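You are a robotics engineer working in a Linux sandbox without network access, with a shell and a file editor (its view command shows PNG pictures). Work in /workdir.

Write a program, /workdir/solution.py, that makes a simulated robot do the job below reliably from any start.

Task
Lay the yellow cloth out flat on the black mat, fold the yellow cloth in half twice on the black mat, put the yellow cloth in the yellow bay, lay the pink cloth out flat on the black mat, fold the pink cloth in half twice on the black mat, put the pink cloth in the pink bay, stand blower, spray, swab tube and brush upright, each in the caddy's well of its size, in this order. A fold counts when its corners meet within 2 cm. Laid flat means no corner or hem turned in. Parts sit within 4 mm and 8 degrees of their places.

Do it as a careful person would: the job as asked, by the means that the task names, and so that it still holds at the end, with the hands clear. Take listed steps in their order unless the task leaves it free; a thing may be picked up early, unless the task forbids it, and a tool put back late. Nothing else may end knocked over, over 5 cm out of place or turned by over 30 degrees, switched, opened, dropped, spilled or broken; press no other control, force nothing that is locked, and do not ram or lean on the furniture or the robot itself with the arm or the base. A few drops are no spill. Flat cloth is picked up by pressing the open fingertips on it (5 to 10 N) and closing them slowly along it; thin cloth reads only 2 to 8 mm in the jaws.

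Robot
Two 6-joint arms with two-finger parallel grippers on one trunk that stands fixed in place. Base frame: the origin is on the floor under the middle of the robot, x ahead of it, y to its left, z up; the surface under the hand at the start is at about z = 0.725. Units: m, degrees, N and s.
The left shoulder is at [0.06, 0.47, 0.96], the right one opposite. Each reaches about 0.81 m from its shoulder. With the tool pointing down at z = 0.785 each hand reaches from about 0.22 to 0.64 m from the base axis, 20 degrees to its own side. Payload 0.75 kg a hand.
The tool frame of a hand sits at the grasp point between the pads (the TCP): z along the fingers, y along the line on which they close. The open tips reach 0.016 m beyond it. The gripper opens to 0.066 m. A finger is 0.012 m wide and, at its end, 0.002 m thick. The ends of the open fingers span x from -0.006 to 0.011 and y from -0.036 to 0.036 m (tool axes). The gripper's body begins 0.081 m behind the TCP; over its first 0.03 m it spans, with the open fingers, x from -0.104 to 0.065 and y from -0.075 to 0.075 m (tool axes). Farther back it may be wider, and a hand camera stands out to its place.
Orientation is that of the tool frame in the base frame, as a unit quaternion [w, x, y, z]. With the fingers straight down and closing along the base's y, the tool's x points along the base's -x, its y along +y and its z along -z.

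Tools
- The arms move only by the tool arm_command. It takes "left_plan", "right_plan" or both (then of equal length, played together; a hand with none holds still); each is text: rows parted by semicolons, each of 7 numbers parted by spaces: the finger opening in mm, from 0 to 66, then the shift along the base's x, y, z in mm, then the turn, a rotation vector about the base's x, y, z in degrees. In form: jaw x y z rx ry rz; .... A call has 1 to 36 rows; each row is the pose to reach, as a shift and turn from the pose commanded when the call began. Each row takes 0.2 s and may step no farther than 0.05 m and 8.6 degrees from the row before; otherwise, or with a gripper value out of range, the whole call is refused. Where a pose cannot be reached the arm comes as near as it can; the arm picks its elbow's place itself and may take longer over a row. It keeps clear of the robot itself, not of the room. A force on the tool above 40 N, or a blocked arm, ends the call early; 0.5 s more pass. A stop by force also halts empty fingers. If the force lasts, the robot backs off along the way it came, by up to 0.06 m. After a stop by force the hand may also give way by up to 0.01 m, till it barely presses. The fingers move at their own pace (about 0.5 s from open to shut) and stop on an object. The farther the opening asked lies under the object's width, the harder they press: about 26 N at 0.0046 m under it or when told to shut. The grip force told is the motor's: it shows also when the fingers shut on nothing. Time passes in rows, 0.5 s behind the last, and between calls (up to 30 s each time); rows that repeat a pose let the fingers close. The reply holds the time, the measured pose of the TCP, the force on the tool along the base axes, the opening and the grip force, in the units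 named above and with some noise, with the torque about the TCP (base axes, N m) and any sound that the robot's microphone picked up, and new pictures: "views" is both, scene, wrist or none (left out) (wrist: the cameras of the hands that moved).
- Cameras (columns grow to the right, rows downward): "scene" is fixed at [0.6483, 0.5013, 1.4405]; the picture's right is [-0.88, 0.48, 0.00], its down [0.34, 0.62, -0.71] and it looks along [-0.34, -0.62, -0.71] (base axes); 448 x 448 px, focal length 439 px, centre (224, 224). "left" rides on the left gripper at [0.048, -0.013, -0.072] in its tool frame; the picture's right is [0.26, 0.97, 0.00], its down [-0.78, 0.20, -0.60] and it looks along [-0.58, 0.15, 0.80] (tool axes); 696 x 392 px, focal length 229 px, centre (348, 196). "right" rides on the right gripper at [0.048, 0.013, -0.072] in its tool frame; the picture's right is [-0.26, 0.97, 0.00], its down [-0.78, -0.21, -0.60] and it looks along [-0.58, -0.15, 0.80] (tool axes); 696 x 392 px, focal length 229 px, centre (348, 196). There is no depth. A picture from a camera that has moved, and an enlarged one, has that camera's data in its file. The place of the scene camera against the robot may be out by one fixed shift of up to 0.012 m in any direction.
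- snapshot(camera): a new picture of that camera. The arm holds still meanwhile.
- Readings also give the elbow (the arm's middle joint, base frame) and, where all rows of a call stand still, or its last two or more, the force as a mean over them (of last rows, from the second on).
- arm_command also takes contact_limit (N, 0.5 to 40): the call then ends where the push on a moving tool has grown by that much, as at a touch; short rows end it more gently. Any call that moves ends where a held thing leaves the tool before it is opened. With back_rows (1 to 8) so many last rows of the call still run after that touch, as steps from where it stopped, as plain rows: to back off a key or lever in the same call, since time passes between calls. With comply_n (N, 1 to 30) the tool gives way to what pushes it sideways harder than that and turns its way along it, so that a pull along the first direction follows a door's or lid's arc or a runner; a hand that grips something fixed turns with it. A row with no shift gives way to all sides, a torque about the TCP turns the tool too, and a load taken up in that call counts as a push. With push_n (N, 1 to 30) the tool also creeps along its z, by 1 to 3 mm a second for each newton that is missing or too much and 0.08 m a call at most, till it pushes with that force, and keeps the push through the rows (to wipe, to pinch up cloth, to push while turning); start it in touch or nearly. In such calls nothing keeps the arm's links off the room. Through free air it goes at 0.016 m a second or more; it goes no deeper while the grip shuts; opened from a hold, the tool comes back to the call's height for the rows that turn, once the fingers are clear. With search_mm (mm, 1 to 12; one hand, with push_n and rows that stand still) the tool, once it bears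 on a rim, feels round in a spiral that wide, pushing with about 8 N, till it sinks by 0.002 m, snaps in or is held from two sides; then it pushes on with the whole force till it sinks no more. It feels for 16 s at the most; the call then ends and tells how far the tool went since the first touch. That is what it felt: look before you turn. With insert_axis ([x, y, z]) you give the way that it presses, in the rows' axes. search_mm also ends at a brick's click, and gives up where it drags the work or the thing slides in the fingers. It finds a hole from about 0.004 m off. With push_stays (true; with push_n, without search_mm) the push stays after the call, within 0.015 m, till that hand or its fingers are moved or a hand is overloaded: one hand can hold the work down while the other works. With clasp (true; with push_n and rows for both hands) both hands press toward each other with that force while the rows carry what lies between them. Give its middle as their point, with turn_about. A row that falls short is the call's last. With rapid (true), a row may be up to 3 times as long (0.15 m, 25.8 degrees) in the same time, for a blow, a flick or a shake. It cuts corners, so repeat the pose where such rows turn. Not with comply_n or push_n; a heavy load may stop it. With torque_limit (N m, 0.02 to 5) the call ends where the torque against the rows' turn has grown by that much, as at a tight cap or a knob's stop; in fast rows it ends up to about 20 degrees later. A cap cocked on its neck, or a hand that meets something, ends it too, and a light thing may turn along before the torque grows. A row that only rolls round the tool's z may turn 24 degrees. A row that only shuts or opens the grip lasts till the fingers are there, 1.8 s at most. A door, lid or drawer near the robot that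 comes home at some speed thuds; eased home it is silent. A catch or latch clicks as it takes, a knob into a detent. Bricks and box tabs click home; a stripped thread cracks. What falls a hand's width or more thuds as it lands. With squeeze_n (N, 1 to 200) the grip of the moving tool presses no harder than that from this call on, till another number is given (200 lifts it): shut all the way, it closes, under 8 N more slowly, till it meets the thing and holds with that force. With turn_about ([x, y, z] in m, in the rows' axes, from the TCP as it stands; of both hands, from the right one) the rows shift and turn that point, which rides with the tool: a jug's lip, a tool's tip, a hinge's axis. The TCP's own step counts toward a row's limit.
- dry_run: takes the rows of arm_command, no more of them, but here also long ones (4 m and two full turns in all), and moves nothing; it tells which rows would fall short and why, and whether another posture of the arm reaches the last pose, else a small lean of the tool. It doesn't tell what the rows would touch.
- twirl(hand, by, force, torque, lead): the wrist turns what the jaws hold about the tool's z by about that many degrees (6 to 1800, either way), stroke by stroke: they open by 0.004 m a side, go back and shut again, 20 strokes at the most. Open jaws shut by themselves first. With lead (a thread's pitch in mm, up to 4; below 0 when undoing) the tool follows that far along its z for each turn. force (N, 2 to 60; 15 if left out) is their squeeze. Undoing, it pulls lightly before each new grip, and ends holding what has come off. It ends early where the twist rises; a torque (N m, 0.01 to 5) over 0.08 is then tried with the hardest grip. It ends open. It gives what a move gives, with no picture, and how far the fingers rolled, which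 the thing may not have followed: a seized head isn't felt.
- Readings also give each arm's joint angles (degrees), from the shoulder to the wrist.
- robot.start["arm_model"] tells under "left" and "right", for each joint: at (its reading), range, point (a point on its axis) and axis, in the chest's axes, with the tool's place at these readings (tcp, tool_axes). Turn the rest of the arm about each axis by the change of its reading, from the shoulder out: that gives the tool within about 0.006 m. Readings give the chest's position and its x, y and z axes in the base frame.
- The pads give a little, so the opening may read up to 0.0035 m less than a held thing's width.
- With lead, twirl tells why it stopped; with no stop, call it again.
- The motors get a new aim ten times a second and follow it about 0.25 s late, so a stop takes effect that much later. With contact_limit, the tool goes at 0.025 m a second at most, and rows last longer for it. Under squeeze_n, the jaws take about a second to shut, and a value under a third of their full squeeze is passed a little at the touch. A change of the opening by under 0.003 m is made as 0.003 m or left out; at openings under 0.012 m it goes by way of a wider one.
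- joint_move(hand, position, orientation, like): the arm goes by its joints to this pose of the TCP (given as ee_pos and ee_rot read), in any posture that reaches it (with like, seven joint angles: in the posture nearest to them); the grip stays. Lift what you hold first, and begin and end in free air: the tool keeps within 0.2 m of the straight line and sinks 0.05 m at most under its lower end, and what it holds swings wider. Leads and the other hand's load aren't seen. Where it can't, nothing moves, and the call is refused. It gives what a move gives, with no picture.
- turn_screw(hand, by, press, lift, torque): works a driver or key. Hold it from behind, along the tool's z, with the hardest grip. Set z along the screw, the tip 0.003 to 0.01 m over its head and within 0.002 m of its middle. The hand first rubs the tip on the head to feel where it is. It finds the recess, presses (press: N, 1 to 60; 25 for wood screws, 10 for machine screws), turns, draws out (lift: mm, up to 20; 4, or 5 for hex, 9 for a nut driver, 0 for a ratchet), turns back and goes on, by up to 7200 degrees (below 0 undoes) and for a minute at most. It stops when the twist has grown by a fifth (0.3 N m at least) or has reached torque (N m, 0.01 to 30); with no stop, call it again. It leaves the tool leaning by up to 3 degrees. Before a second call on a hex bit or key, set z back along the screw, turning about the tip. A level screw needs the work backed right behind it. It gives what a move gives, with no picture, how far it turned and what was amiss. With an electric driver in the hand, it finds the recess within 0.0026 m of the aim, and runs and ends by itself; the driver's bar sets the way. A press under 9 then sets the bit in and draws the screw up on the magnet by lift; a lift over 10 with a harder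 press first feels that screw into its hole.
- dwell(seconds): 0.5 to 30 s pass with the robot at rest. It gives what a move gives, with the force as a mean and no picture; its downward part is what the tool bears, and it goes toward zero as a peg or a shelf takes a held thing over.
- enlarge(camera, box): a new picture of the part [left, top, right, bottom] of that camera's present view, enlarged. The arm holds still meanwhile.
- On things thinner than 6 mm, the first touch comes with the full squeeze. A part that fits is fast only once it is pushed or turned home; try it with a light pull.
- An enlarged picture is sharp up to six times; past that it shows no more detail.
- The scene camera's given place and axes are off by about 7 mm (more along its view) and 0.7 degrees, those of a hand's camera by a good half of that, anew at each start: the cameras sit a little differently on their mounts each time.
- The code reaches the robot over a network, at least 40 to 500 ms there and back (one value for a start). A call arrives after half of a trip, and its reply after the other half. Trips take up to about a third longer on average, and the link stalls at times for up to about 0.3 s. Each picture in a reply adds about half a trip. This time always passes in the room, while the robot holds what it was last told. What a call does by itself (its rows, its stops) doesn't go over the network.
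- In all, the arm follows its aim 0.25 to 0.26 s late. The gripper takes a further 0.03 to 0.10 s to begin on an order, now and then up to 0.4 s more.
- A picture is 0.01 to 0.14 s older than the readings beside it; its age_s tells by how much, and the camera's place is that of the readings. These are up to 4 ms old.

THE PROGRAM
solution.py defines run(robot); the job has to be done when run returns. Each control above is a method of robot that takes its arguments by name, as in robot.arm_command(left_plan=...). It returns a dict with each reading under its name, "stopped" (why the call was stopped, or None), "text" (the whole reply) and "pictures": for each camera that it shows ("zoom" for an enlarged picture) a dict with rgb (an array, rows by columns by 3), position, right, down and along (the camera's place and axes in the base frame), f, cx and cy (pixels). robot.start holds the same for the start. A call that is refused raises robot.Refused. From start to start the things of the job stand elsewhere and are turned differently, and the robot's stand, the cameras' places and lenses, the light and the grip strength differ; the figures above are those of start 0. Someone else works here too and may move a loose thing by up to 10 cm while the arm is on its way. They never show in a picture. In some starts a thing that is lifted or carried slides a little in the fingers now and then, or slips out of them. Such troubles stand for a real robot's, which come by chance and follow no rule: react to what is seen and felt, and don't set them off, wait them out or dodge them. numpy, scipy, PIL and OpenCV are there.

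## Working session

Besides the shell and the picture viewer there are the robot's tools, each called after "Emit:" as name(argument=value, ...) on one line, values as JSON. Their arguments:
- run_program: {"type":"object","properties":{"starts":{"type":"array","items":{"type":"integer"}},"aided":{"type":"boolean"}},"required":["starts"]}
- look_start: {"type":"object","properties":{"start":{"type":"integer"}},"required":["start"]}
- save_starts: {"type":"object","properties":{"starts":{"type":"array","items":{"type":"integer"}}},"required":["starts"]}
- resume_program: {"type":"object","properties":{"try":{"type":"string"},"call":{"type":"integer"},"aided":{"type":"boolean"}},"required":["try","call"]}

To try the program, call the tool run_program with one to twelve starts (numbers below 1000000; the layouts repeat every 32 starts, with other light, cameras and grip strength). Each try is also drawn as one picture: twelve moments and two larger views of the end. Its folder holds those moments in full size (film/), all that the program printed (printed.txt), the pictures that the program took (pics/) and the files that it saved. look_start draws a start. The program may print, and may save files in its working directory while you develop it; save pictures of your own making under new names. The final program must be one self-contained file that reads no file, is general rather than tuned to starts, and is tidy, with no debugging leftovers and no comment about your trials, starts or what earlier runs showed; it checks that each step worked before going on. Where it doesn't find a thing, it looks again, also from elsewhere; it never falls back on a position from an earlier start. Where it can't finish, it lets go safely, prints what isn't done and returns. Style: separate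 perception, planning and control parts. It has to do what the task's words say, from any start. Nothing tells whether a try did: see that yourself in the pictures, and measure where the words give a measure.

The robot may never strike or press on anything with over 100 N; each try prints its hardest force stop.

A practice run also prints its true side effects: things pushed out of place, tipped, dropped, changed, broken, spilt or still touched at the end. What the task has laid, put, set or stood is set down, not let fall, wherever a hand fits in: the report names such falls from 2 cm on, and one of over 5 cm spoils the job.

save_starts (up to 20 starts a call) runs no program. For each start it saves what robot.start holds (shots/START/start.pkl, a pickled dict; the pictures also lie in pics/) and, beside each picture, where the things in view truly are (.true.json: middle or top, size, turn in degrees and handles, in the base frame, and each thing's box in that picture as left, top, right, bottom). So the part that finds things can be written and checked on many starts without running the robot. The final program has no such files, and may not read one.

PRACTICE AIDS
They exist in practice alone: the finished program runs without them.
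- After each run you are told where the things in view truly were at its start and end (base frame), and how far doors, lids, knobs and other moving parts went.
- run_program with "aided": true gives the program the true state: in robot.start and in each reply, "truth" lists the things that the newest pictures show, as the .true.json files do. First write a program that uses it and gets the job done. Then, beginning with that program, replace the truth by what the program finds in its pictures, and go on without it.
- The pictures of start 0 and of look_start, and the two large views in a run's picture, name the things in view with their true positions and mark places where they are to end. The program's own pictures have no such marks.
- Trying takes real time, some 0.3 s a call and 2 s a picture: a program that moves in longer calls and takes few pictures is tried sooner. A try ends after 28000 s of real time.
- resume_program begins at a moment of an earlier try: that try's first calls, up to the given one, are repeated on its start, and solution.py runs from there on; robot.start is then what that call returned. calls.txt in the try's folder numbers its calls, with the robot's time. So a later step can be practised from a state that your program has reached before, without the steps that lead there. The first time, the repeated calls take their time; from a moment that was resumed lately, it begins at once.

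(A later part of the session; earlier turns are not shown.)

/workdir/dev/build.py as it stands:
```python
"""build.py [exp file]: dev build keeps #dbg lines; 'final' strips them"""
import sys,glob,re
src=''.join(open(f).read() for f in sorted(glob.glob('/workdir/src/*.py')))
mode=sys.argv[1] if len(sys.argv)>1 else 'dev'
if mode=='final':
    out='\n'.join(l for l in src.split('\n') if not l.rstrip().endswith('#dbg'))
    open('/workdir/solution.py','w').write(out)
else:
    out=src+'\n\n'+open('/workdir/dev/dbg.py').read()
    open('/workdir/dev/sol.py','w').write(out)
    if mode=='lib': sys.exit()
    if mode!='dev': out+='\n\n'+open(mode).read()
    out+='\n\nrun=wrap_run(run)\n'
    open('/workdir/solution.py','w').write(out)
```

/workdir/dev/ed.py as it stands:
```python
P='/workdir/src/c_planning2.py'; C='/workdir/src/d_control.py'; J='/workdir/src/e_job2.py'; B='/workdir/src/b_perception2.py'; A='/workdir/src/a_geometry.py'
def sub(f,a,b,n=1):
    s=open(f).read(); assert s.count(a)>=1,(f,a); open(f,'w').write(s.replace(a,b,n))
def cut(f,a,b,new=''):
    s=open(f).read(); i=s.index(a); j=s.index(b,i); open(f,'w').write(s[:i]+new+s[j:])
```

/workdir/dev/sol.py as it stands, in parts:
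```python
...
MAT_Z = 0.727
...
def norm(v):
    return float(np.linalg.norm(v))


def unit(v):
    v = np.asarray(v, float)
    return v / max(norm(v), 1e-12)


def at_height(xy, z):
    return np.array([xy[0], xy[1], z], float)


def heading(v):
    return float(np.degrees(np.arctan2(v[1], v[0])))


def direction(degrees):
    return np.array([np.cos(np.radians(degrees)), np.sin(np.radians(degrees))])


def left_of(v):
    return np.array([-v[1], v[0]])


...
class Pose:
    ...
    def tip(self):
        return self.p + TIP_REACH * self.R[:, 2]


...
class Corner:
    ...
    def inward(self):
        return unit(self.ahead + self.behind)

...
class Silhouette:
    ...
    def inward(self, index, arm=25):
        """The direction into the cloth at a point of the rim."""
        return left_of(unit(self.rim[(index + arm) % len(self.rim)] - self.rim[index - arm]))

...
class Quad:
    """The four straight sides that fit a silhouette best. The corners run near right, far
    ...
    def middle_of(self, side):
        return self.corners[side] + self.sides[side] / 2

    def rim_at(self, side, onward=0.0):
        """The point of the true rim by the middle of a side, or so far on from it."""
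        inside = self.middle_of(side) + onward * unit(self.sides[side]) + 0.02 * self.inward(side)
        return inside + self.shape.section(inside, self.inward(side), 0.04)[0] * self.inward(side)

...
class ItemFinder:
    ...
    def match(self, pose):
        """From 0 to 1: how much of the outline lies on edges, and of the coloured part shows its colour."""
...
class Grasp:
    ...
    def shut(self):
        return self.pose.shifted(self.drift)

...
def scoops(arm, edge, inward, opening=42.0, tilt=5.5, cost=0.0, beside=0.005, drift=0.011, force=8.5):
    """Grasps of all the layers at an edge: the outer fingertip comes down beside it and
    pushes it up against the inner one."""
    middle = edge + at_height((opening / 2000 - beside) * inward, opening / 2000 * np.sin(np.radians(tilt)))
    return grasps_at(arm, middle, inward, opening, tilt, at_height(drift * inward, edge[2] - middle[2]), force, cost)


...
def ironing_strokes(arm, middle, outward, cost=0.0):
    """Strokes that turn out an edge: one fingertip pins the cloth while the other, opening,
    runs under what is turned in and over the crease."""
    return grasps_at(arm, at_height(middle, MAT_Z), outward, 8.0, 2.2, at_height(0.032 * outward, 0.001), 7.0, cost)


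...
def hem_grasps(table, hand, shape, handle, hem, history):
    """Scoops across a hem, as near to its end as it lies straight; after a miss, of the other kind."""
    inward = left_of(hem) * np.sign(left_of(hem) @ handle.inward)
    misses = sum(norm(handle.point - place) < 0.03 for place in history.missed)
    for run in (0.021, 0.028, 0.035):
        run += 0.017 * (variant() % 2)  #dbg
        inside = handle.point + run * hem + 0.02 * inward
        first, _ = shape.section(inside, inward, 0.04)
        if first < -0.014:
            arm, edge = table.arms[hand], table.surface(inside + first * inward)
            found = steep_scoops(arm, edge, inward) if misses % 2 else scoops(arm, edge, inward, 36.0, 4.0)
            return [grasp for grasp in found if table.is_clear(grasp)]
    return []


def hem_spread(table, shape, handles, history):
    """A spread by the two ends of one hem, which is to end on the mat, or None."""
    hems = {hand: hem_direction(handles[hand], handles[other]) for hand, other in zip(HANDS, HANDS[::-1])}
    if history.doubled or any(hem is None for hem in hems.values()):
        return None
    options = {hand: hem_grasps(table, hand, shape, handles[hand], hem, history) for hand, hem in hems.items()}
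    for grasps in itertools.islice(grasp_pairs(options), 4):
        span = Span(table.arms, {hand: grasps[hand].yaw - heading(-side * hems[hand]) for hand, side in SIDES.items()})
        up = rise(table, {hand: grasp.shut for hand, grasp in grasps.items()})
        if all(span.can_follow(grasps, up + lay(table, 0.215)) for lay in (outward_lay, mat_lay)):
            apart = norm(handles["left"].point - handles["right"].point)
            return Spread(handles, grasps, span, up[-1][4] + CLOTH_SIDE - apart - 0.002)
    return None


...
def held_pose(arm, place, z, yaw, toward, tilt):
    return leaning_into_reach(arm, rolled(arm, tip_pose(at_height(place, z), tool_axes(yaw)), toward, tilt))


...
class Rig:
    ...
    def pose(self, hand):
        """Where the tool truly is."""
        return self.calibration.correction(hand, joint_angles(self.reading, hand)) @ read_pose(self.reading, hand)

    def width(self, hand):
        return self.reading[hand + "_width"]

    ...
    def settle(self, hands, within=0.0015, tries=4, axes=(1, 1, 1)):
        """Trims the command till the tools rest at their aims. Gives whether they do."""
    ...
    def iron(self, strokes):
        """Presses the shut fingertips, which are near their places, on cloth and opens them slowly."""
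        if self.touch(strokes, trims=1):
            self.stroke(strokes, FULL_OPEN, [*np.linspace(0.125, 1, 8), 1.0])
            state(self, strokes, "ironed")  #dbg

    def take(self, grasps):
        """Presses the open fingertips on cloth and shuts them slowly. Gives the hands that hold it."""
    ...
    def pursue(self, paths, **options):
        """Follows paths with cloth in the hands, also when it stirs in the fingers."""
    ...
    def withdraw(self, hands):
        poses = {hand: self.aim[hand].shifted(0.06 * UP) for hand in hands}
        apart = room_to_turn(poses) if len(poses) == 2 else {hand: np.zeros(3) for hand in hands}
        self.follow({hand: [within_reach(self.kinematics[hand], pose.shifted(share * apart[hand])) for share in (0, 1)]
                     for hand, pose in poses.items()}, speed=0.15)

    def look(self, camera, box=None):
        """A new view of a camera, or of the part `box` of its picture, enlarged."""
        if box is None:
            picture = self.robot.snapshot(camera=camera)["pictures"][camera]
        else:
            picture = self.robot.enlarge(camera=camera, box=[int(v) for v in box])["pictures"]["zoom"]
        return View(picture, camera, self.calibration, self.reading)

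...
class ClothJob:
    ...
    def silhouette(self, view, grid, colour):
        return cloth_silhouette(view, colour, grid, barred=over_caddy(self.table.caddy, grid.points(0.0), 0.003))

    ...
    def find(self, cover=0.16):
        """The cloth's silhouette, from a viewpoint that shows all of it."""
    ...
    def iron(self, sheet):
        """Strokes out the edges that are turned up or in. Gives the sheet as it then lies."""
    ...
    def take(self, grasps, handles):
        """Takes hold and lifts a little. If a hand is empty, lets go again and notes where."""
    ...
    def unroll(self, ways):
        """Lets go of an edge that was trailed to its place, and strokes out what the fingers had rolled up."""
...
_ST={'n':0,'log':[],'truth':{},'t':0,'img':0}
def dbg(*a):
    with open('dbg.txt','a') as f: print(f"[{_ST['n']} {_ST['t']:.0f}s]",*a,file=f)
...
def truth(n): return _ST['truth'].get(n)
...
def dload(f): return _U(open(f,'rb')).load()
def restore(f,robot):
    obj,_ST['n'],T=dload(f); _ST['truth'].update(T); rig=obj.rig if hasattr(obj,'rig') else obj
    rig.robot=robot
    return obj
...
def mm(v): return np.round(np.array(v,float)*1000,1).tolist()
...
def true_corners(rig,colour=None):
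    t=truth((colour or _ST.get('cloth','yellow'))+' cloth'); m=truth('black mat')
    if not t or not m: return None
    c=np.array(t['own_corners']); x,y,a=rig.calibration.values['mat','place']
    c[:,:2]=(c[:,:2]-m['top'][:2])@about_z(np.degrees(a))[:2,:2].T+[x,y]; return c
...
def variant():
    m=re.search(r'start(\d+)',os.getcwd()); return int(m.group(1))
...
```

View /workdir/view/a.png

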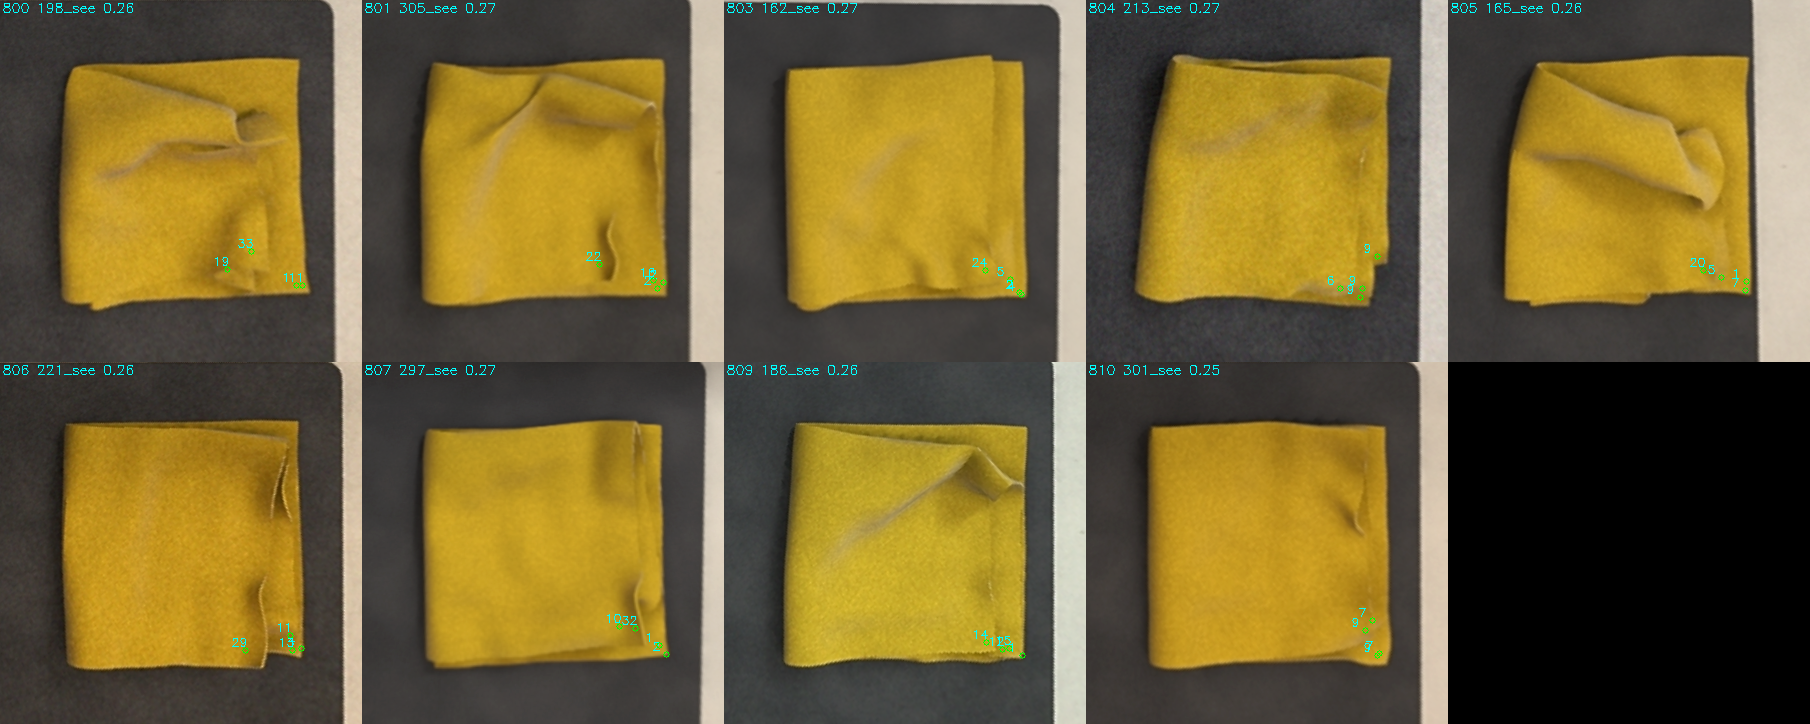

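```bash
cd /workdir; for r in 050 057 065 069 071; do for d in runs/${r}_start*; do grep -E "REL .*\[0\.[0-9]+, -?0\.[01]" $d/dbg.txt | sed "s#^#${d#runs/} #" | cut -c1-130; done; done; for r in 050 057 065 069 071; do python3 dev/tr.py $r | grep -oE "FOLD1[^R]*REL[0-9]+" | cut -c1-120; done
```

```text
050_start18 [692 1194s] REL [[15, 5, 13], [11, -5, 15], [2, 4, 18]] max 20 [0.434, -0.089, 0.732] 0.759
050_start20 [172 280s] REL [[7, -7, 0], [8, -5, 2], [-10, 1, 7]] max 20 [0.392, -0.033, 0.732] 0.746
050_start20 [306 510s] REL [[-8, -9, 9], [2, 4, 10], [0, -6, 14]] max 16 [0.484, -0.035, 0.732] 0.747
050_start22 [147 260s] REL [[-1, 0, 2], [-5, 4, 10], [-8, -2, 11]] max 14 [0.395, -0.036, 0.731] 0.749
050_start23 [146 261s] REL [[-10, 15, 4], [1, -15, 8], [-2, -5, 9]] max 32 [0.391, -0.036, 0.733] 0.754
050_start26 [235 517s] REL [[-7, 19, 2], [1, -7, 10], [-3, 5, 22]] max 28 [0.344, -0.036, 0.733] 0.752
057_start401 [216 363s] REL [[-18, 6, 2], [-4, 6, 10], [-24, 5, 16]] max 29 [0.395, -0.032, 0.732] 0.748
057_start402 [207 362s] REL [[1, 7, 2], [-8, 19, 6], [-16, 16, 13]] max 26 [0.345, -0.085, 0.732] 0.747
057_start402 [384 685s] REL [[21, -19, 5], [18, -21, 7], [11, -19, 20]] max 30 [0.438, -0.089, 0.733] 0.753
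057_start403 [363 640s] REL [[3, 7, 2], [-2, 1, 2], [1, -6, 13]] max 17 [0.485, -0.034, 0.733] 0.753
057_start404 [321 542s] REL [[2, -23, 0], [1, -21, 2], [-3, -4, 13]] max 24 [0.485, -0.03, 0.732] 0.745
057_start405 [264 435s] REL [[3, 0, 4], [0, 1, 5], [-15, 2, 6]] max 18 [0.347, -0.092, 0.733] 0.752
057_start405 [426 716s] REL [[-8, 20, 5], [16, 0, 9], [15, 2, 10]] max 31 [0.434, -0.088, 0.732] 0.747
065_start501 [185 355s] REL [[7, -12, 4], [-3, -3, 5], [-17, 1, 7]] max 27 [0.346, -0.112, 0.734] 0.762
065_start502 [231 464s] REL [[-5, -23, 0], [-6, -24, 2], [-5, -7, 16]] max 25 [0.399, -0.048, 0.731] 0.745
065_start507 [406 713s] REL [[1, 0, 2], [2, 7, 16], [3, 9, 18]] max 20 [0.398, -0.031, 0.732] 0.746
065_start507 [706 1246s] REL [[-3, 7, 0], [5, 2, 4], [-5, 3, 32]] max 33 [0.489, -0.029, 0.733] 0.761
065_start508 [394 743s] REL [[-1, 4, 1], [8, 8, 16], [2, 11, 17]] max 20 [0.4, -0.029, 0.733] 0.746
065_start509 [416 765s] REL [[1, -36, 0], [10, -19, 4], [-5, -9, 36]] max 45 [0.341, -0.077, 0.733] 0.764
065_start509 [760 1412s] REL [[-38, -21, 4], [-2, 11, 16], [-4, 6, 36]] max 54 [0.438, -0.082, 0.733] 0.764
069_start403 [206 351s] REL [[10, 18, 1], [1, -2, 2], [13, 6, 5]] max 22 [0.401, -0.027, 0.732] 0.747
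071_start601 [254 433s] REL [[17, -15, 2], [7, -17, 5], [21, -25, 9]] max 34 [0.342, -0.06, 0.733] 0.746
071_start601 [407 702s] REL [[1, -1, 3], [-3, 0, 5], [-5, -4, 7]] max 9 [0.434, -0.071, 0.731] 0.743
071_start602 [176 295s] REL [[0, 50, 2], [2, 1, 2], [-11, 41, 6]] max 50 [0.344, -0.004, 0.732] 0.746
071_start603 [324 559s] REL [[3, 3, 4], [-5, 4, 8], [-4, -4, 19]] max 20 [0.396, -0.02, 0.732] 0.748
071_start607 [345 616s] REL [[-17, 23, 0], [1, -7, 1], [-1, 8, 26]] max 35 [0.49, -0.012, 0.734] 0.754
071_start610 [228 380s] REL [[-9, 13, 1], [1, 2, 1], [-7, 9, 12]] max 17 [0.398, -0.007, 0.732] 0.746
071_start610 [682 1144s] REL [[7, -57, 7], [21, -54, 13], [16, -16, 26]] max 59 [0.484, -0.002, 0.734] 0.752
FOLD1 317:y50[[0,0,0],[0,-8,8]] 334:y30[[3,-14,6],[-10,5,14]] REL150
FOLD1 676:p49[[15,3,13],[17,13,5]] 692:p26 REL20
FOLD1 147:y50[[1,-5,11],[-11,-15,10]] 161:y32[[-11,2,1],[2,-21,9]] REL130
FOLD1 262:p50[[2,1,1],[12,9,4]] 277:p26[[2,2,1],[4,4,4]] REL60
FOLD1 155:y50[[2,1,3],[4,3,9]] 172:y27 REL20
FOLD1 292:p51[[0,-1,6],[-10,-16,17]] 306:p27 REL16
FOLD1 130:y51[[4,-2,4],[0,0,0]] 147:y26 REL14
FOLD1 295:p51[[-1,14,9],[14,18,5]] 310:p32[[5,9,4],[-11,-7,3]] REL122
FOLD1 129:y50[[-12,-9,10],[0,-18,9]] 146:y27 REL32
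FOLD1 341:p52[[8,-15,5],[1,17,7]] 356:p31[[9,7,2],[4,-14,5]] REL179
FOLD1 132:y49[[4,-5,4],[4,-4,10]] 150:y30 REL125
FOLD1 326:p50[[4,-6,3],[0,0,0]] 337:p33[[0,0,0],[7,-10,16]] REL138
FOLD1 222:y50[[-1,-7,13],[2,1,17]] 235:y27 REL28
FOLD1 415:p51[[0,0,0],[17,-15,3]] 432:p32[[-1,-7,13],[-18,12,7]] REL115
FOLD1 198:y54[[-16,3,4],[15,-14,10]]>L756], 216:y28 REL29
FOLD1 414:p51[[14,-24,7],[-24,-16,7]]>L753], 430:p31[[-15,21,1],[24,-20,4]] REL122
FOLD1 190:y49[[5,5,1],[4,4,7]]>L756], 207:y27 REL26
FOLD1 367:p51[[14,-15,7],[5,18,13]]>L755], 384:p27 REL30
FOLD1 171:y52[[5,-17,3],[20,12,11]]>L754], 191:y34[[5,-18,3],[-23,10,3]] REL155
FOLD1 345:p51[[2,-1,9],[-5,-4,15]]>L755], 363:p28 REL17
FOLD1 193:y51[[5,-18,3],[16,18,15]]>L757], 208:y34[[6,-19,4],[-32,-5,20]] REL155
FOLD1 302:p52[[1,0,3],[3,2,10]]>L752], 321:p28 REL24
FOLD1 244:y50[[4,-2,2],[6,6,1]]>L756], 264:y25 REL18
FOLD1 412:p51[[16,0,15],[19,12,12]]>L755], 426:p27 REL31
FOLD1 310:y52[[-5,18,5],[0,0,0]]>L758], 329:y34 REL173
FOLD1 480:p50[[6,2,1],[14,13,7]]>L754], 498:p35[[-10,-1,1],[3,12,5]] REL142
FOLD1 306:y50[[1,-10,1],[-19,-5,7]]>L756], 323:y31[[0,-9,1],[-31,10,4]] REL150
FOLD1 504:p50[[1,2,6],[11,7,9]]>L752], 520:p34[[1,2,6],[-11,-3,5]] REL161
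FOLD1 155:y52[[-2,-4,7],[-21,-9,4]]>L11.0 171:y52[[-3,-5,8],[-19,0,4]]>L40.0 185:y26 REL27
FOLD1 414:p53[[7,-17,1],[-31,-17,17]]>L13.0 429:p50[[8,-23,1],[-30,21,22]]>L34.0 444:p27[[4,-17,2],[3,23,17]] REL58
FOLD1 199:y51[[5,4,6],[-7,-6,24]]>L4.0 216:y49[[1,5,7],[-8,-8,24]]>L33.0 231:y28 REL25
FOLD1 389:y50[[2,-1,2],[0,0,0]]>L40.0 406:y27 REL20
FOLD1 689:p51[[1,2,4],[-1,15,20]]>L35.0 706:p25 REL33
FOLD1 379:y49[[7,8,4],[-3,5,20]]>L40.0 394:y26 REL20
FOLD1 397:y49[[3,17,20],[22,1,25]]>L35.0 416:y27 REL45
FOLD1 744:p50[[0,10,18],[-13,5,18]]>L37.0 760:p26 REL54
FOLD1 172:y51[[1,-3,4],[10,2,1]]>L8.0 189:y50[[2,-4,4],[-7,-3,3]]>L33.0 206:y28 REL22
FOLD1 235:y50[[-6,9,2],[13,9,5]]!F>L40.0 254:y28 REL34
FOLD1 390:p50[[3,4,2],[2,-2,8]]!F>L29.0 407:p26 REL9
FOLD1 157:y49[[3,0,2],[7,1,1]]>L30.0 176:y30 REL50
FOLD1 307:y51[[3,4,3],[-2,8,11]]!F>L40.0 324:y24 REL20
FOLD1 131:y51[[2,0,4],[4,1,3]]>L40.0 149:y28[[3,0,3],[6,-30,4]] REL26
FOLD1 328:p51[[0,-9,2],[-12,-2,13]]>L30.0 345:p27 REL35
FOLD1 210:y49[[2,1,1],[-8,9,10]]!F>L40.0 228:y26 REL17
FOLD1 388:p50[[-8,4,1],[-3,-1,14]]>L26.0 408:p34[[-9,8,1],[-7,16,1]] 420:p33[[-9,8,1],[0,0,0]]>D(2.2) 435:p31[[11,-26,3]
```

```bash
cd /workdir; cat > dev/t44.py <<'E'
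"""t44 RUN parity: names of the views after each hem spread"""
import sys,glob,re
out=[]
for r in sorted(glob.glob('/workdir/runs/'+sys.argv[1]+'*')):
    if len(sys.argv)>2 and int(r.split('start')[1])%2!=int(sys.argv[2]): continue
    un=False
    for l in open(r+'/dbg.txt'):
        m=re.match(r'\[(\d+) (\d+)s\] (\S+) (.*)',l)
        if not m: continue
        if m.group(3)=='taut': un='True' in m.group(4)[:10]
        if m.group(3)=='see':
            if un and float(m.group(4).split()[2])>0.78: out.append('%s/d/%03d_see'%(r.split('/')[-1],int(m.group(1))))
            un=False
print(*out)
E
python3 dev/crop.py 1.0 6 $(python3 dev/t44.py 076 0)
```

```text
(no output)
```

View /workdir/view/a.png

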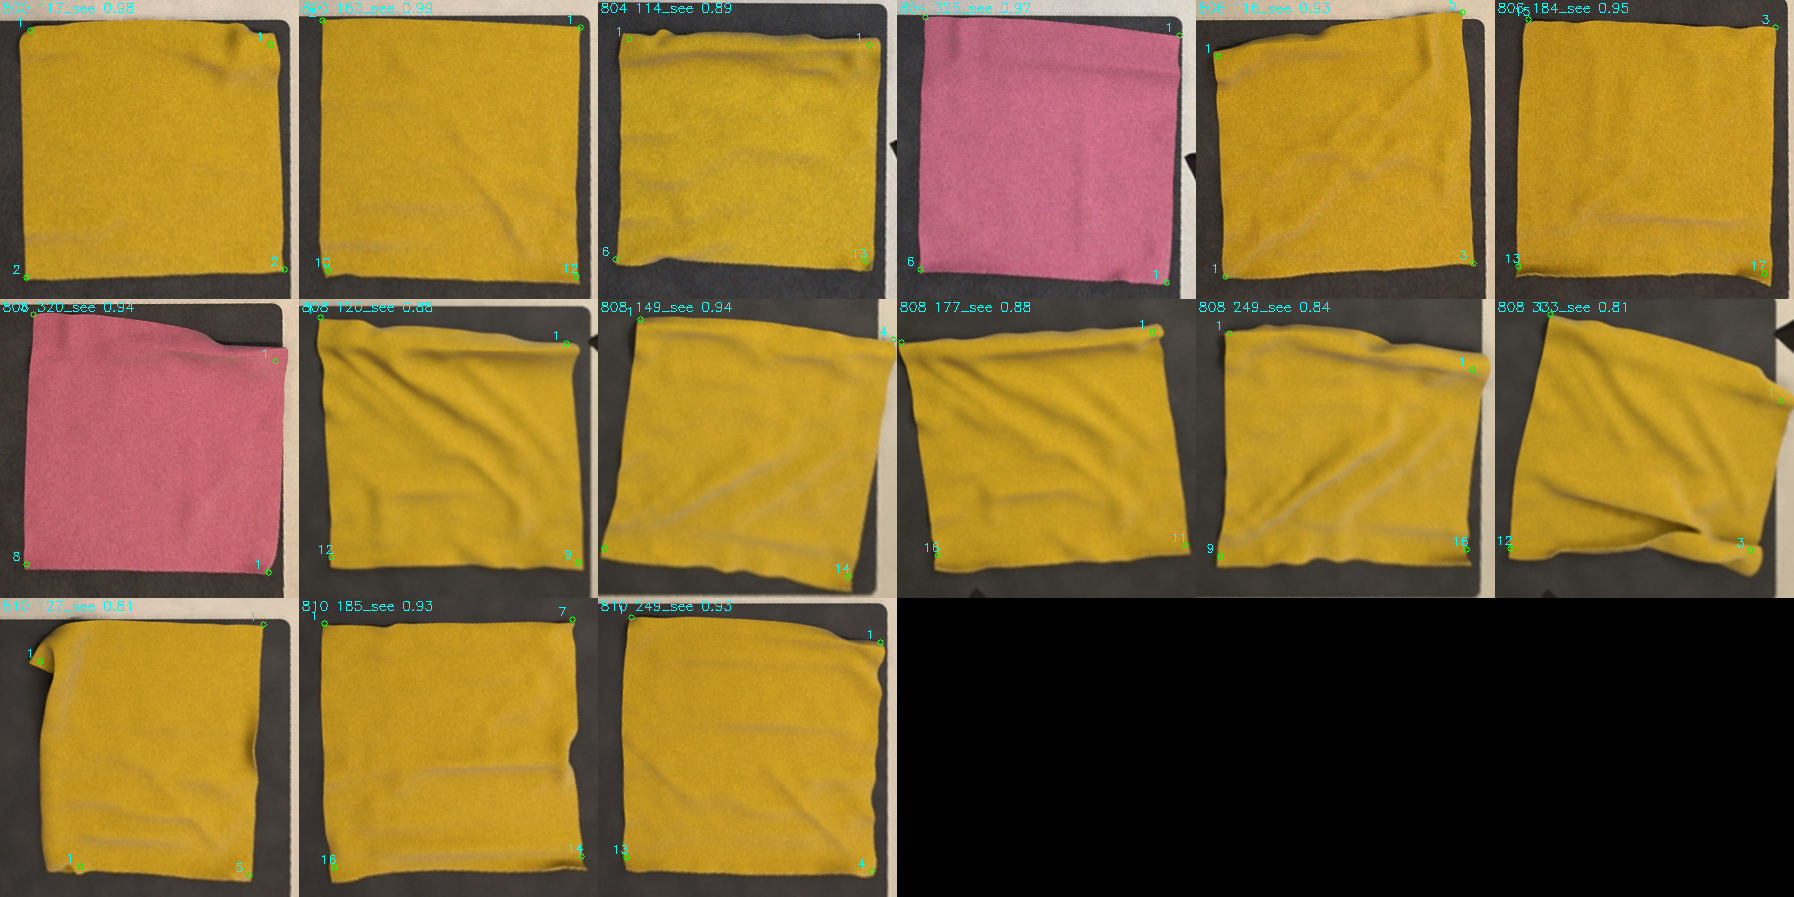

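```bash
cd /workdir; python3 dev/crop.py 1.0 6 $(python3 dev/t44.py 076 1)
```

```text
(no output)
```

View /workdir/view/a.png

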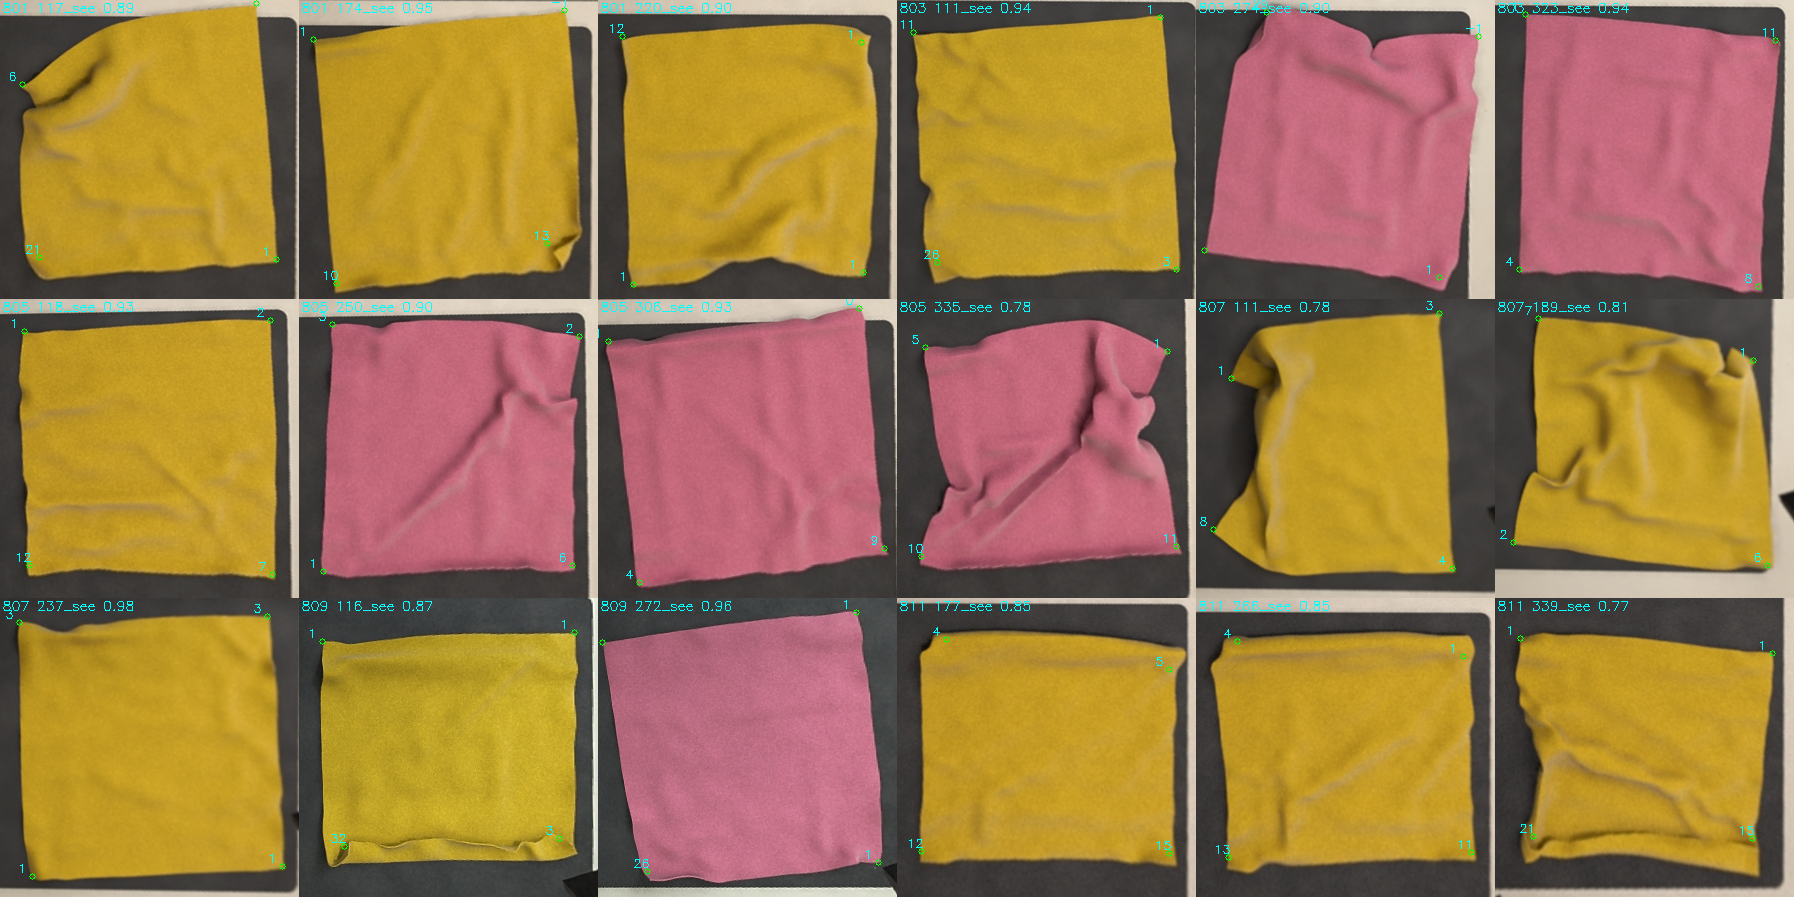

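```bash
cd /workdir; cat > /tmp/e.py <<'E'
exec(open('/workdir/dev/ed.py').read())
sub(P,"        run += 0.017 * (variant() % 2)  #dbg\n","")
sub(P,"CLOTH_SIDE - apart - 0.002)","CLOTH_SIDE - apart - 0.007)")
sub(P,"outward, 8.0, 2.2, at_height(0.032 * outward, 0.001)","outward, 8.0, 3.5, at_height(0.032 * outward, 0.002)")
E
python3 /tmp/e.py; cat > dev/x43.py <<'E'
def rel(rig,name):
    rig.look('scene'); t=truth(_ST['cloth']+' cloth'); c=np.array(t['own_corners']); c=c[_ST.setdefault('order',np.lexsort((c[:,2],-np.round(c[:,1]*5))))]
    o=c[0]*1; o[2]=0.727; print(name,np.round((c-o)*1000).astype(int).tolist(),'xy %.0f 3d %.0f'%tuple(1000*max(norm((a-b)[:k]) for a in c for b in c) for k in (2,3)),'b',mm(c[0][:2]))
def run(robot):
    job=restore('/workdir/runs/%s/ck/%sstrip.pkl'%BASE,robot); rig=job.rig; _ST['cloth']=job.colour
    v,g,_=dload('/workdir/runs/%s/d/%s_see.pkl'%BASE); strip=Quad(job.silhouette(v,g,job.colour)); rel(rig,'strip')
    hand='right'; arm=rig.kinematics[hand]; along=unit(strip.middle_of(2)-strip.middle_of(0)); far=-left_of(along)
    grasp=scoops(arm,at_height(strip.rim_at(0,ASIDE),MAT_Z),strip.inward(0),*SCOOP)[0]; rig.take({hand:grasp}); print('width',rig.width(hand))
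    start=grasp.shut.tip[:2]; end=strip.middle_of(2)+END*along+ASIDE*far
    rig.pursue({hand:[held_pose(arm,start+s*(end-start),MAT_Z+z,grasp.yaw,along,t) for s,z,t in ARC]},speed=SPEED,pause=1)
    rig.settle([hand],0.003,2); rel(rig,'laid'); job.unroll({hand:along}); rel(rig,'unrolled')
    way=direction(heading(along)-20); s=[s for s in ironing_strokes(arm,strip.corners[2]-0.008*far-0.055*way,way) if s.pose.R[:,0]@grasp.pose.R[:,0]>0][0]
    rig.iron({hand:s}); rig.withdraw([hand]); rel(rig,'corner')
    job.expected=strip.centre+0.06*along; job.find(0.1)
BASE=('076_start805','142'); SCOOP=(36.,4.,0.,0.005,0.012,8.5); END=-0.018; ASIDE=0.0; SPEED=0.1
ARC=((0.08,0.03,5),(0.25,0.07,4),(0.5,0.1,0),(0.75,0.08,0),(0.95,0.045,0),(1.0,0.018,0))
E
python3 dev/build.py dev/x43.py; ls runs/076_start805/ck
```

```text
044see.pkl
066see.pkl
088see.pkl
118see.pkl
127flat.pkl
127see.pkl
142see.pkl
142strip.pkl
165packet.pkl
165see.pkl
180bay.pkl
184see.pkl
202see.pkl
223see.pkl
250see.pkl
269see.pkl
279see.pkl
306see.pkl
335see.pkl
```

Emit:
resume_program(try="076_start805", call=142, aided=true)

```text
start 805: the program crashed; ended at 263 s after 24 calls; force stops 0; side effects: none; picture: runs/077_start805/film.png
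truly, at the start (base frame, m): yellow cloth middle [0.483, 0.14, 0.74], its own corners [[0.381, 0.099, 0.726], [0.451, 0.147, 0.726], [0.557, 0.076, 0.727], [0.478, 0.23, 0.727]], 29% lying open; black mat top [0.45, -0.1, 0.727], turned -90.0 degrees; yellow bay top [0.396, -0.37, 0.729], turned -90.0 degrees; pink cloth middle [0.42, 0.264, 0.741], its own corners [[0.429, 0.337, 0.726], [0.504, 0.282, 0.726], [0.403, 0.32, 0.729], [0.329, 0.294, 0.726]], 27% lying open; pink bay top [0.564, -0.37, 0.729], turned -90.0 degrees; air blower middle [0.338, -0.562, 0.777], turned -101.0 degrees; screen spray middle [0.69, -0.55, 0.777], turned -172.0 degrees; swab tube middle [0.425, -0.583, 0.764], turned -47.0 degrees; dusting brush middle [0.569, -0.572, 0.769], turned -64.0 degrees
truly, at the end (base frame, m): yellow cloth middle [0.401, -0.012, 0.733], its own corners [[0.453, 0.046, 0.751], [0.45, 0.067, 0.728], [0.461, 0.039, 0.729], [0.456, 0.04, 0.728]], 27% lying open; black mat top [0.45, -0.1, 0.727], turned -90.0 degrees; yellow bay top [0.396, -0.37, 0.729], turned -90.0 degrees; pink cloth middle [0.42, 0.264, 0.741], its own corners [[0.429, 0.337, 0.726], [0.504, 0.282, 0.726], [0.403, 0.32, 0.729], [0.329, 0.294, 0.726]], 27% lying open; pink bay top [0.564, -0.37, 0.729], turned -90.0 degrees; air blower middle [0.338, -0.562, 0.777], turned -101.0 degrees; screen spray middle [0.69, -0.55, 0.777], turned -172.0 degrees; swab tube middle [0.425, -0.583, 0.764], turned -47.0 degrees; dusting brush middle [0.569, -0.572, 0.769], turned -64.0 degrees; array drive middle [0.365, 0.473, 0.783], turned -90.0 degrees; array drive middle [0.365, 0.501, 0.783], turned -90.0 degrees; array drive middle [0.365, 0.529, 0.783], turned -90.0 degrees; array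 drive middle [0.365, 0.557, 0.783], turned -90.0 degrees; memory module middle [0.484, 0.459, 0.748], turned -90.0 degrees; drive rack middle [0.365, 0.515, 0.74], turned -90.0 degrees; controller card middle [0.518, 0.538, 0.76], turned -90.0 degrees
strip [[0, 0, 1], [5, -2, 9], [0, -253, 5], [1, -253, 16]] xy 253 3d 253 b [452.0, 46.0]
width 0.003
laid [[0, 0, 1], [5, -2, 9], [-29, -39, 21], [-19, -8, 43]] xy 50 3d 53 b [453.0, 40.0]
unrolled [[0, 0, 1], [5, -1, 2], [-3, 6, 24], [-6, 27, 1]] xy 30 3d 31 b [456.0, 40.0]
Traceback (most recent call last):
  File "solution.py", line 2496, in run
    try: f(Tap(robot))
         ~^^^^^^^^^^^^
  File "solution.py", line 2580, in run
    way=direction(heading(along)-20); s=[s for s in ironing_strokes(arm,strip.corners[2]-0.008*far-0.055*way,way) if s.pose.R[:,0]@grasp.pose.R[:,0]>0][0]
                                        ~~~~~~~~~~~~~~~~~~~~~~~~~~~~~~~~~~~~~~~~~~~~~~~~~~~~~~~~~~~~~~~~~~~~~~~~~~~~~~~~~~~~~~~~~~~~~~~~~~~~~~~~~~~~~~~^^^
IndexError: list index out of range
```

```bash
cd /workdir; ls runs/077_start805 runs/077_start805/film; cat runs/077_start805/dbg.txt | head -12 | cut -c1-200
```

```text
runs/077_start805:
calls.txt
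dbg.txt
film
film.png
log.pkl
pics
printed.txt
solution.py

runs/077_start805/film:
00_0s.png
01_19s.png
02_38s.png
03_69s.png
04_86s.png
05_108s.png
06_131s.png
07_153s.png
08_180s.png
09_224s.png
10_247s.png
11_263s.png
[148 240s] pressed {'right': ([405, -195, 729], [-0.2, 0.2, 8.8], 35.7)}
[149 241s] closing error {'right': ([-0.9, -1.9, 2.8], [-0.2, 12.0, -1.3])}
[149 241s] shut {'right': ([405, -185, 730], [-2.7, -6.6, 12.4], 3.0)}
[153 247s] unroll ['right']
[163 259s] pressed {'right': ([399, 0, 732], [-0.2, 1.2, 9.5], 7.8)}
[164 262s] ironed {'right': ([401, 29, 734], [-3.6, -7.5, 10.4], 66.0)}
[166 263s] Traceback (most recent call last):
  File "solution.py", line 2496, in run
    try: f(Tap(robot))
         ~^^^^^^^^^^^^
  File "solution.py", line 2580, in run
    way=direction(heading(along)-20); s=[s for s in ironing_strokes(arm,strip.corners[2]-0.008*far-0.055*way,way) if s.pose.R[:,0]@grasp.pose.R[:,0]>0][0]
```

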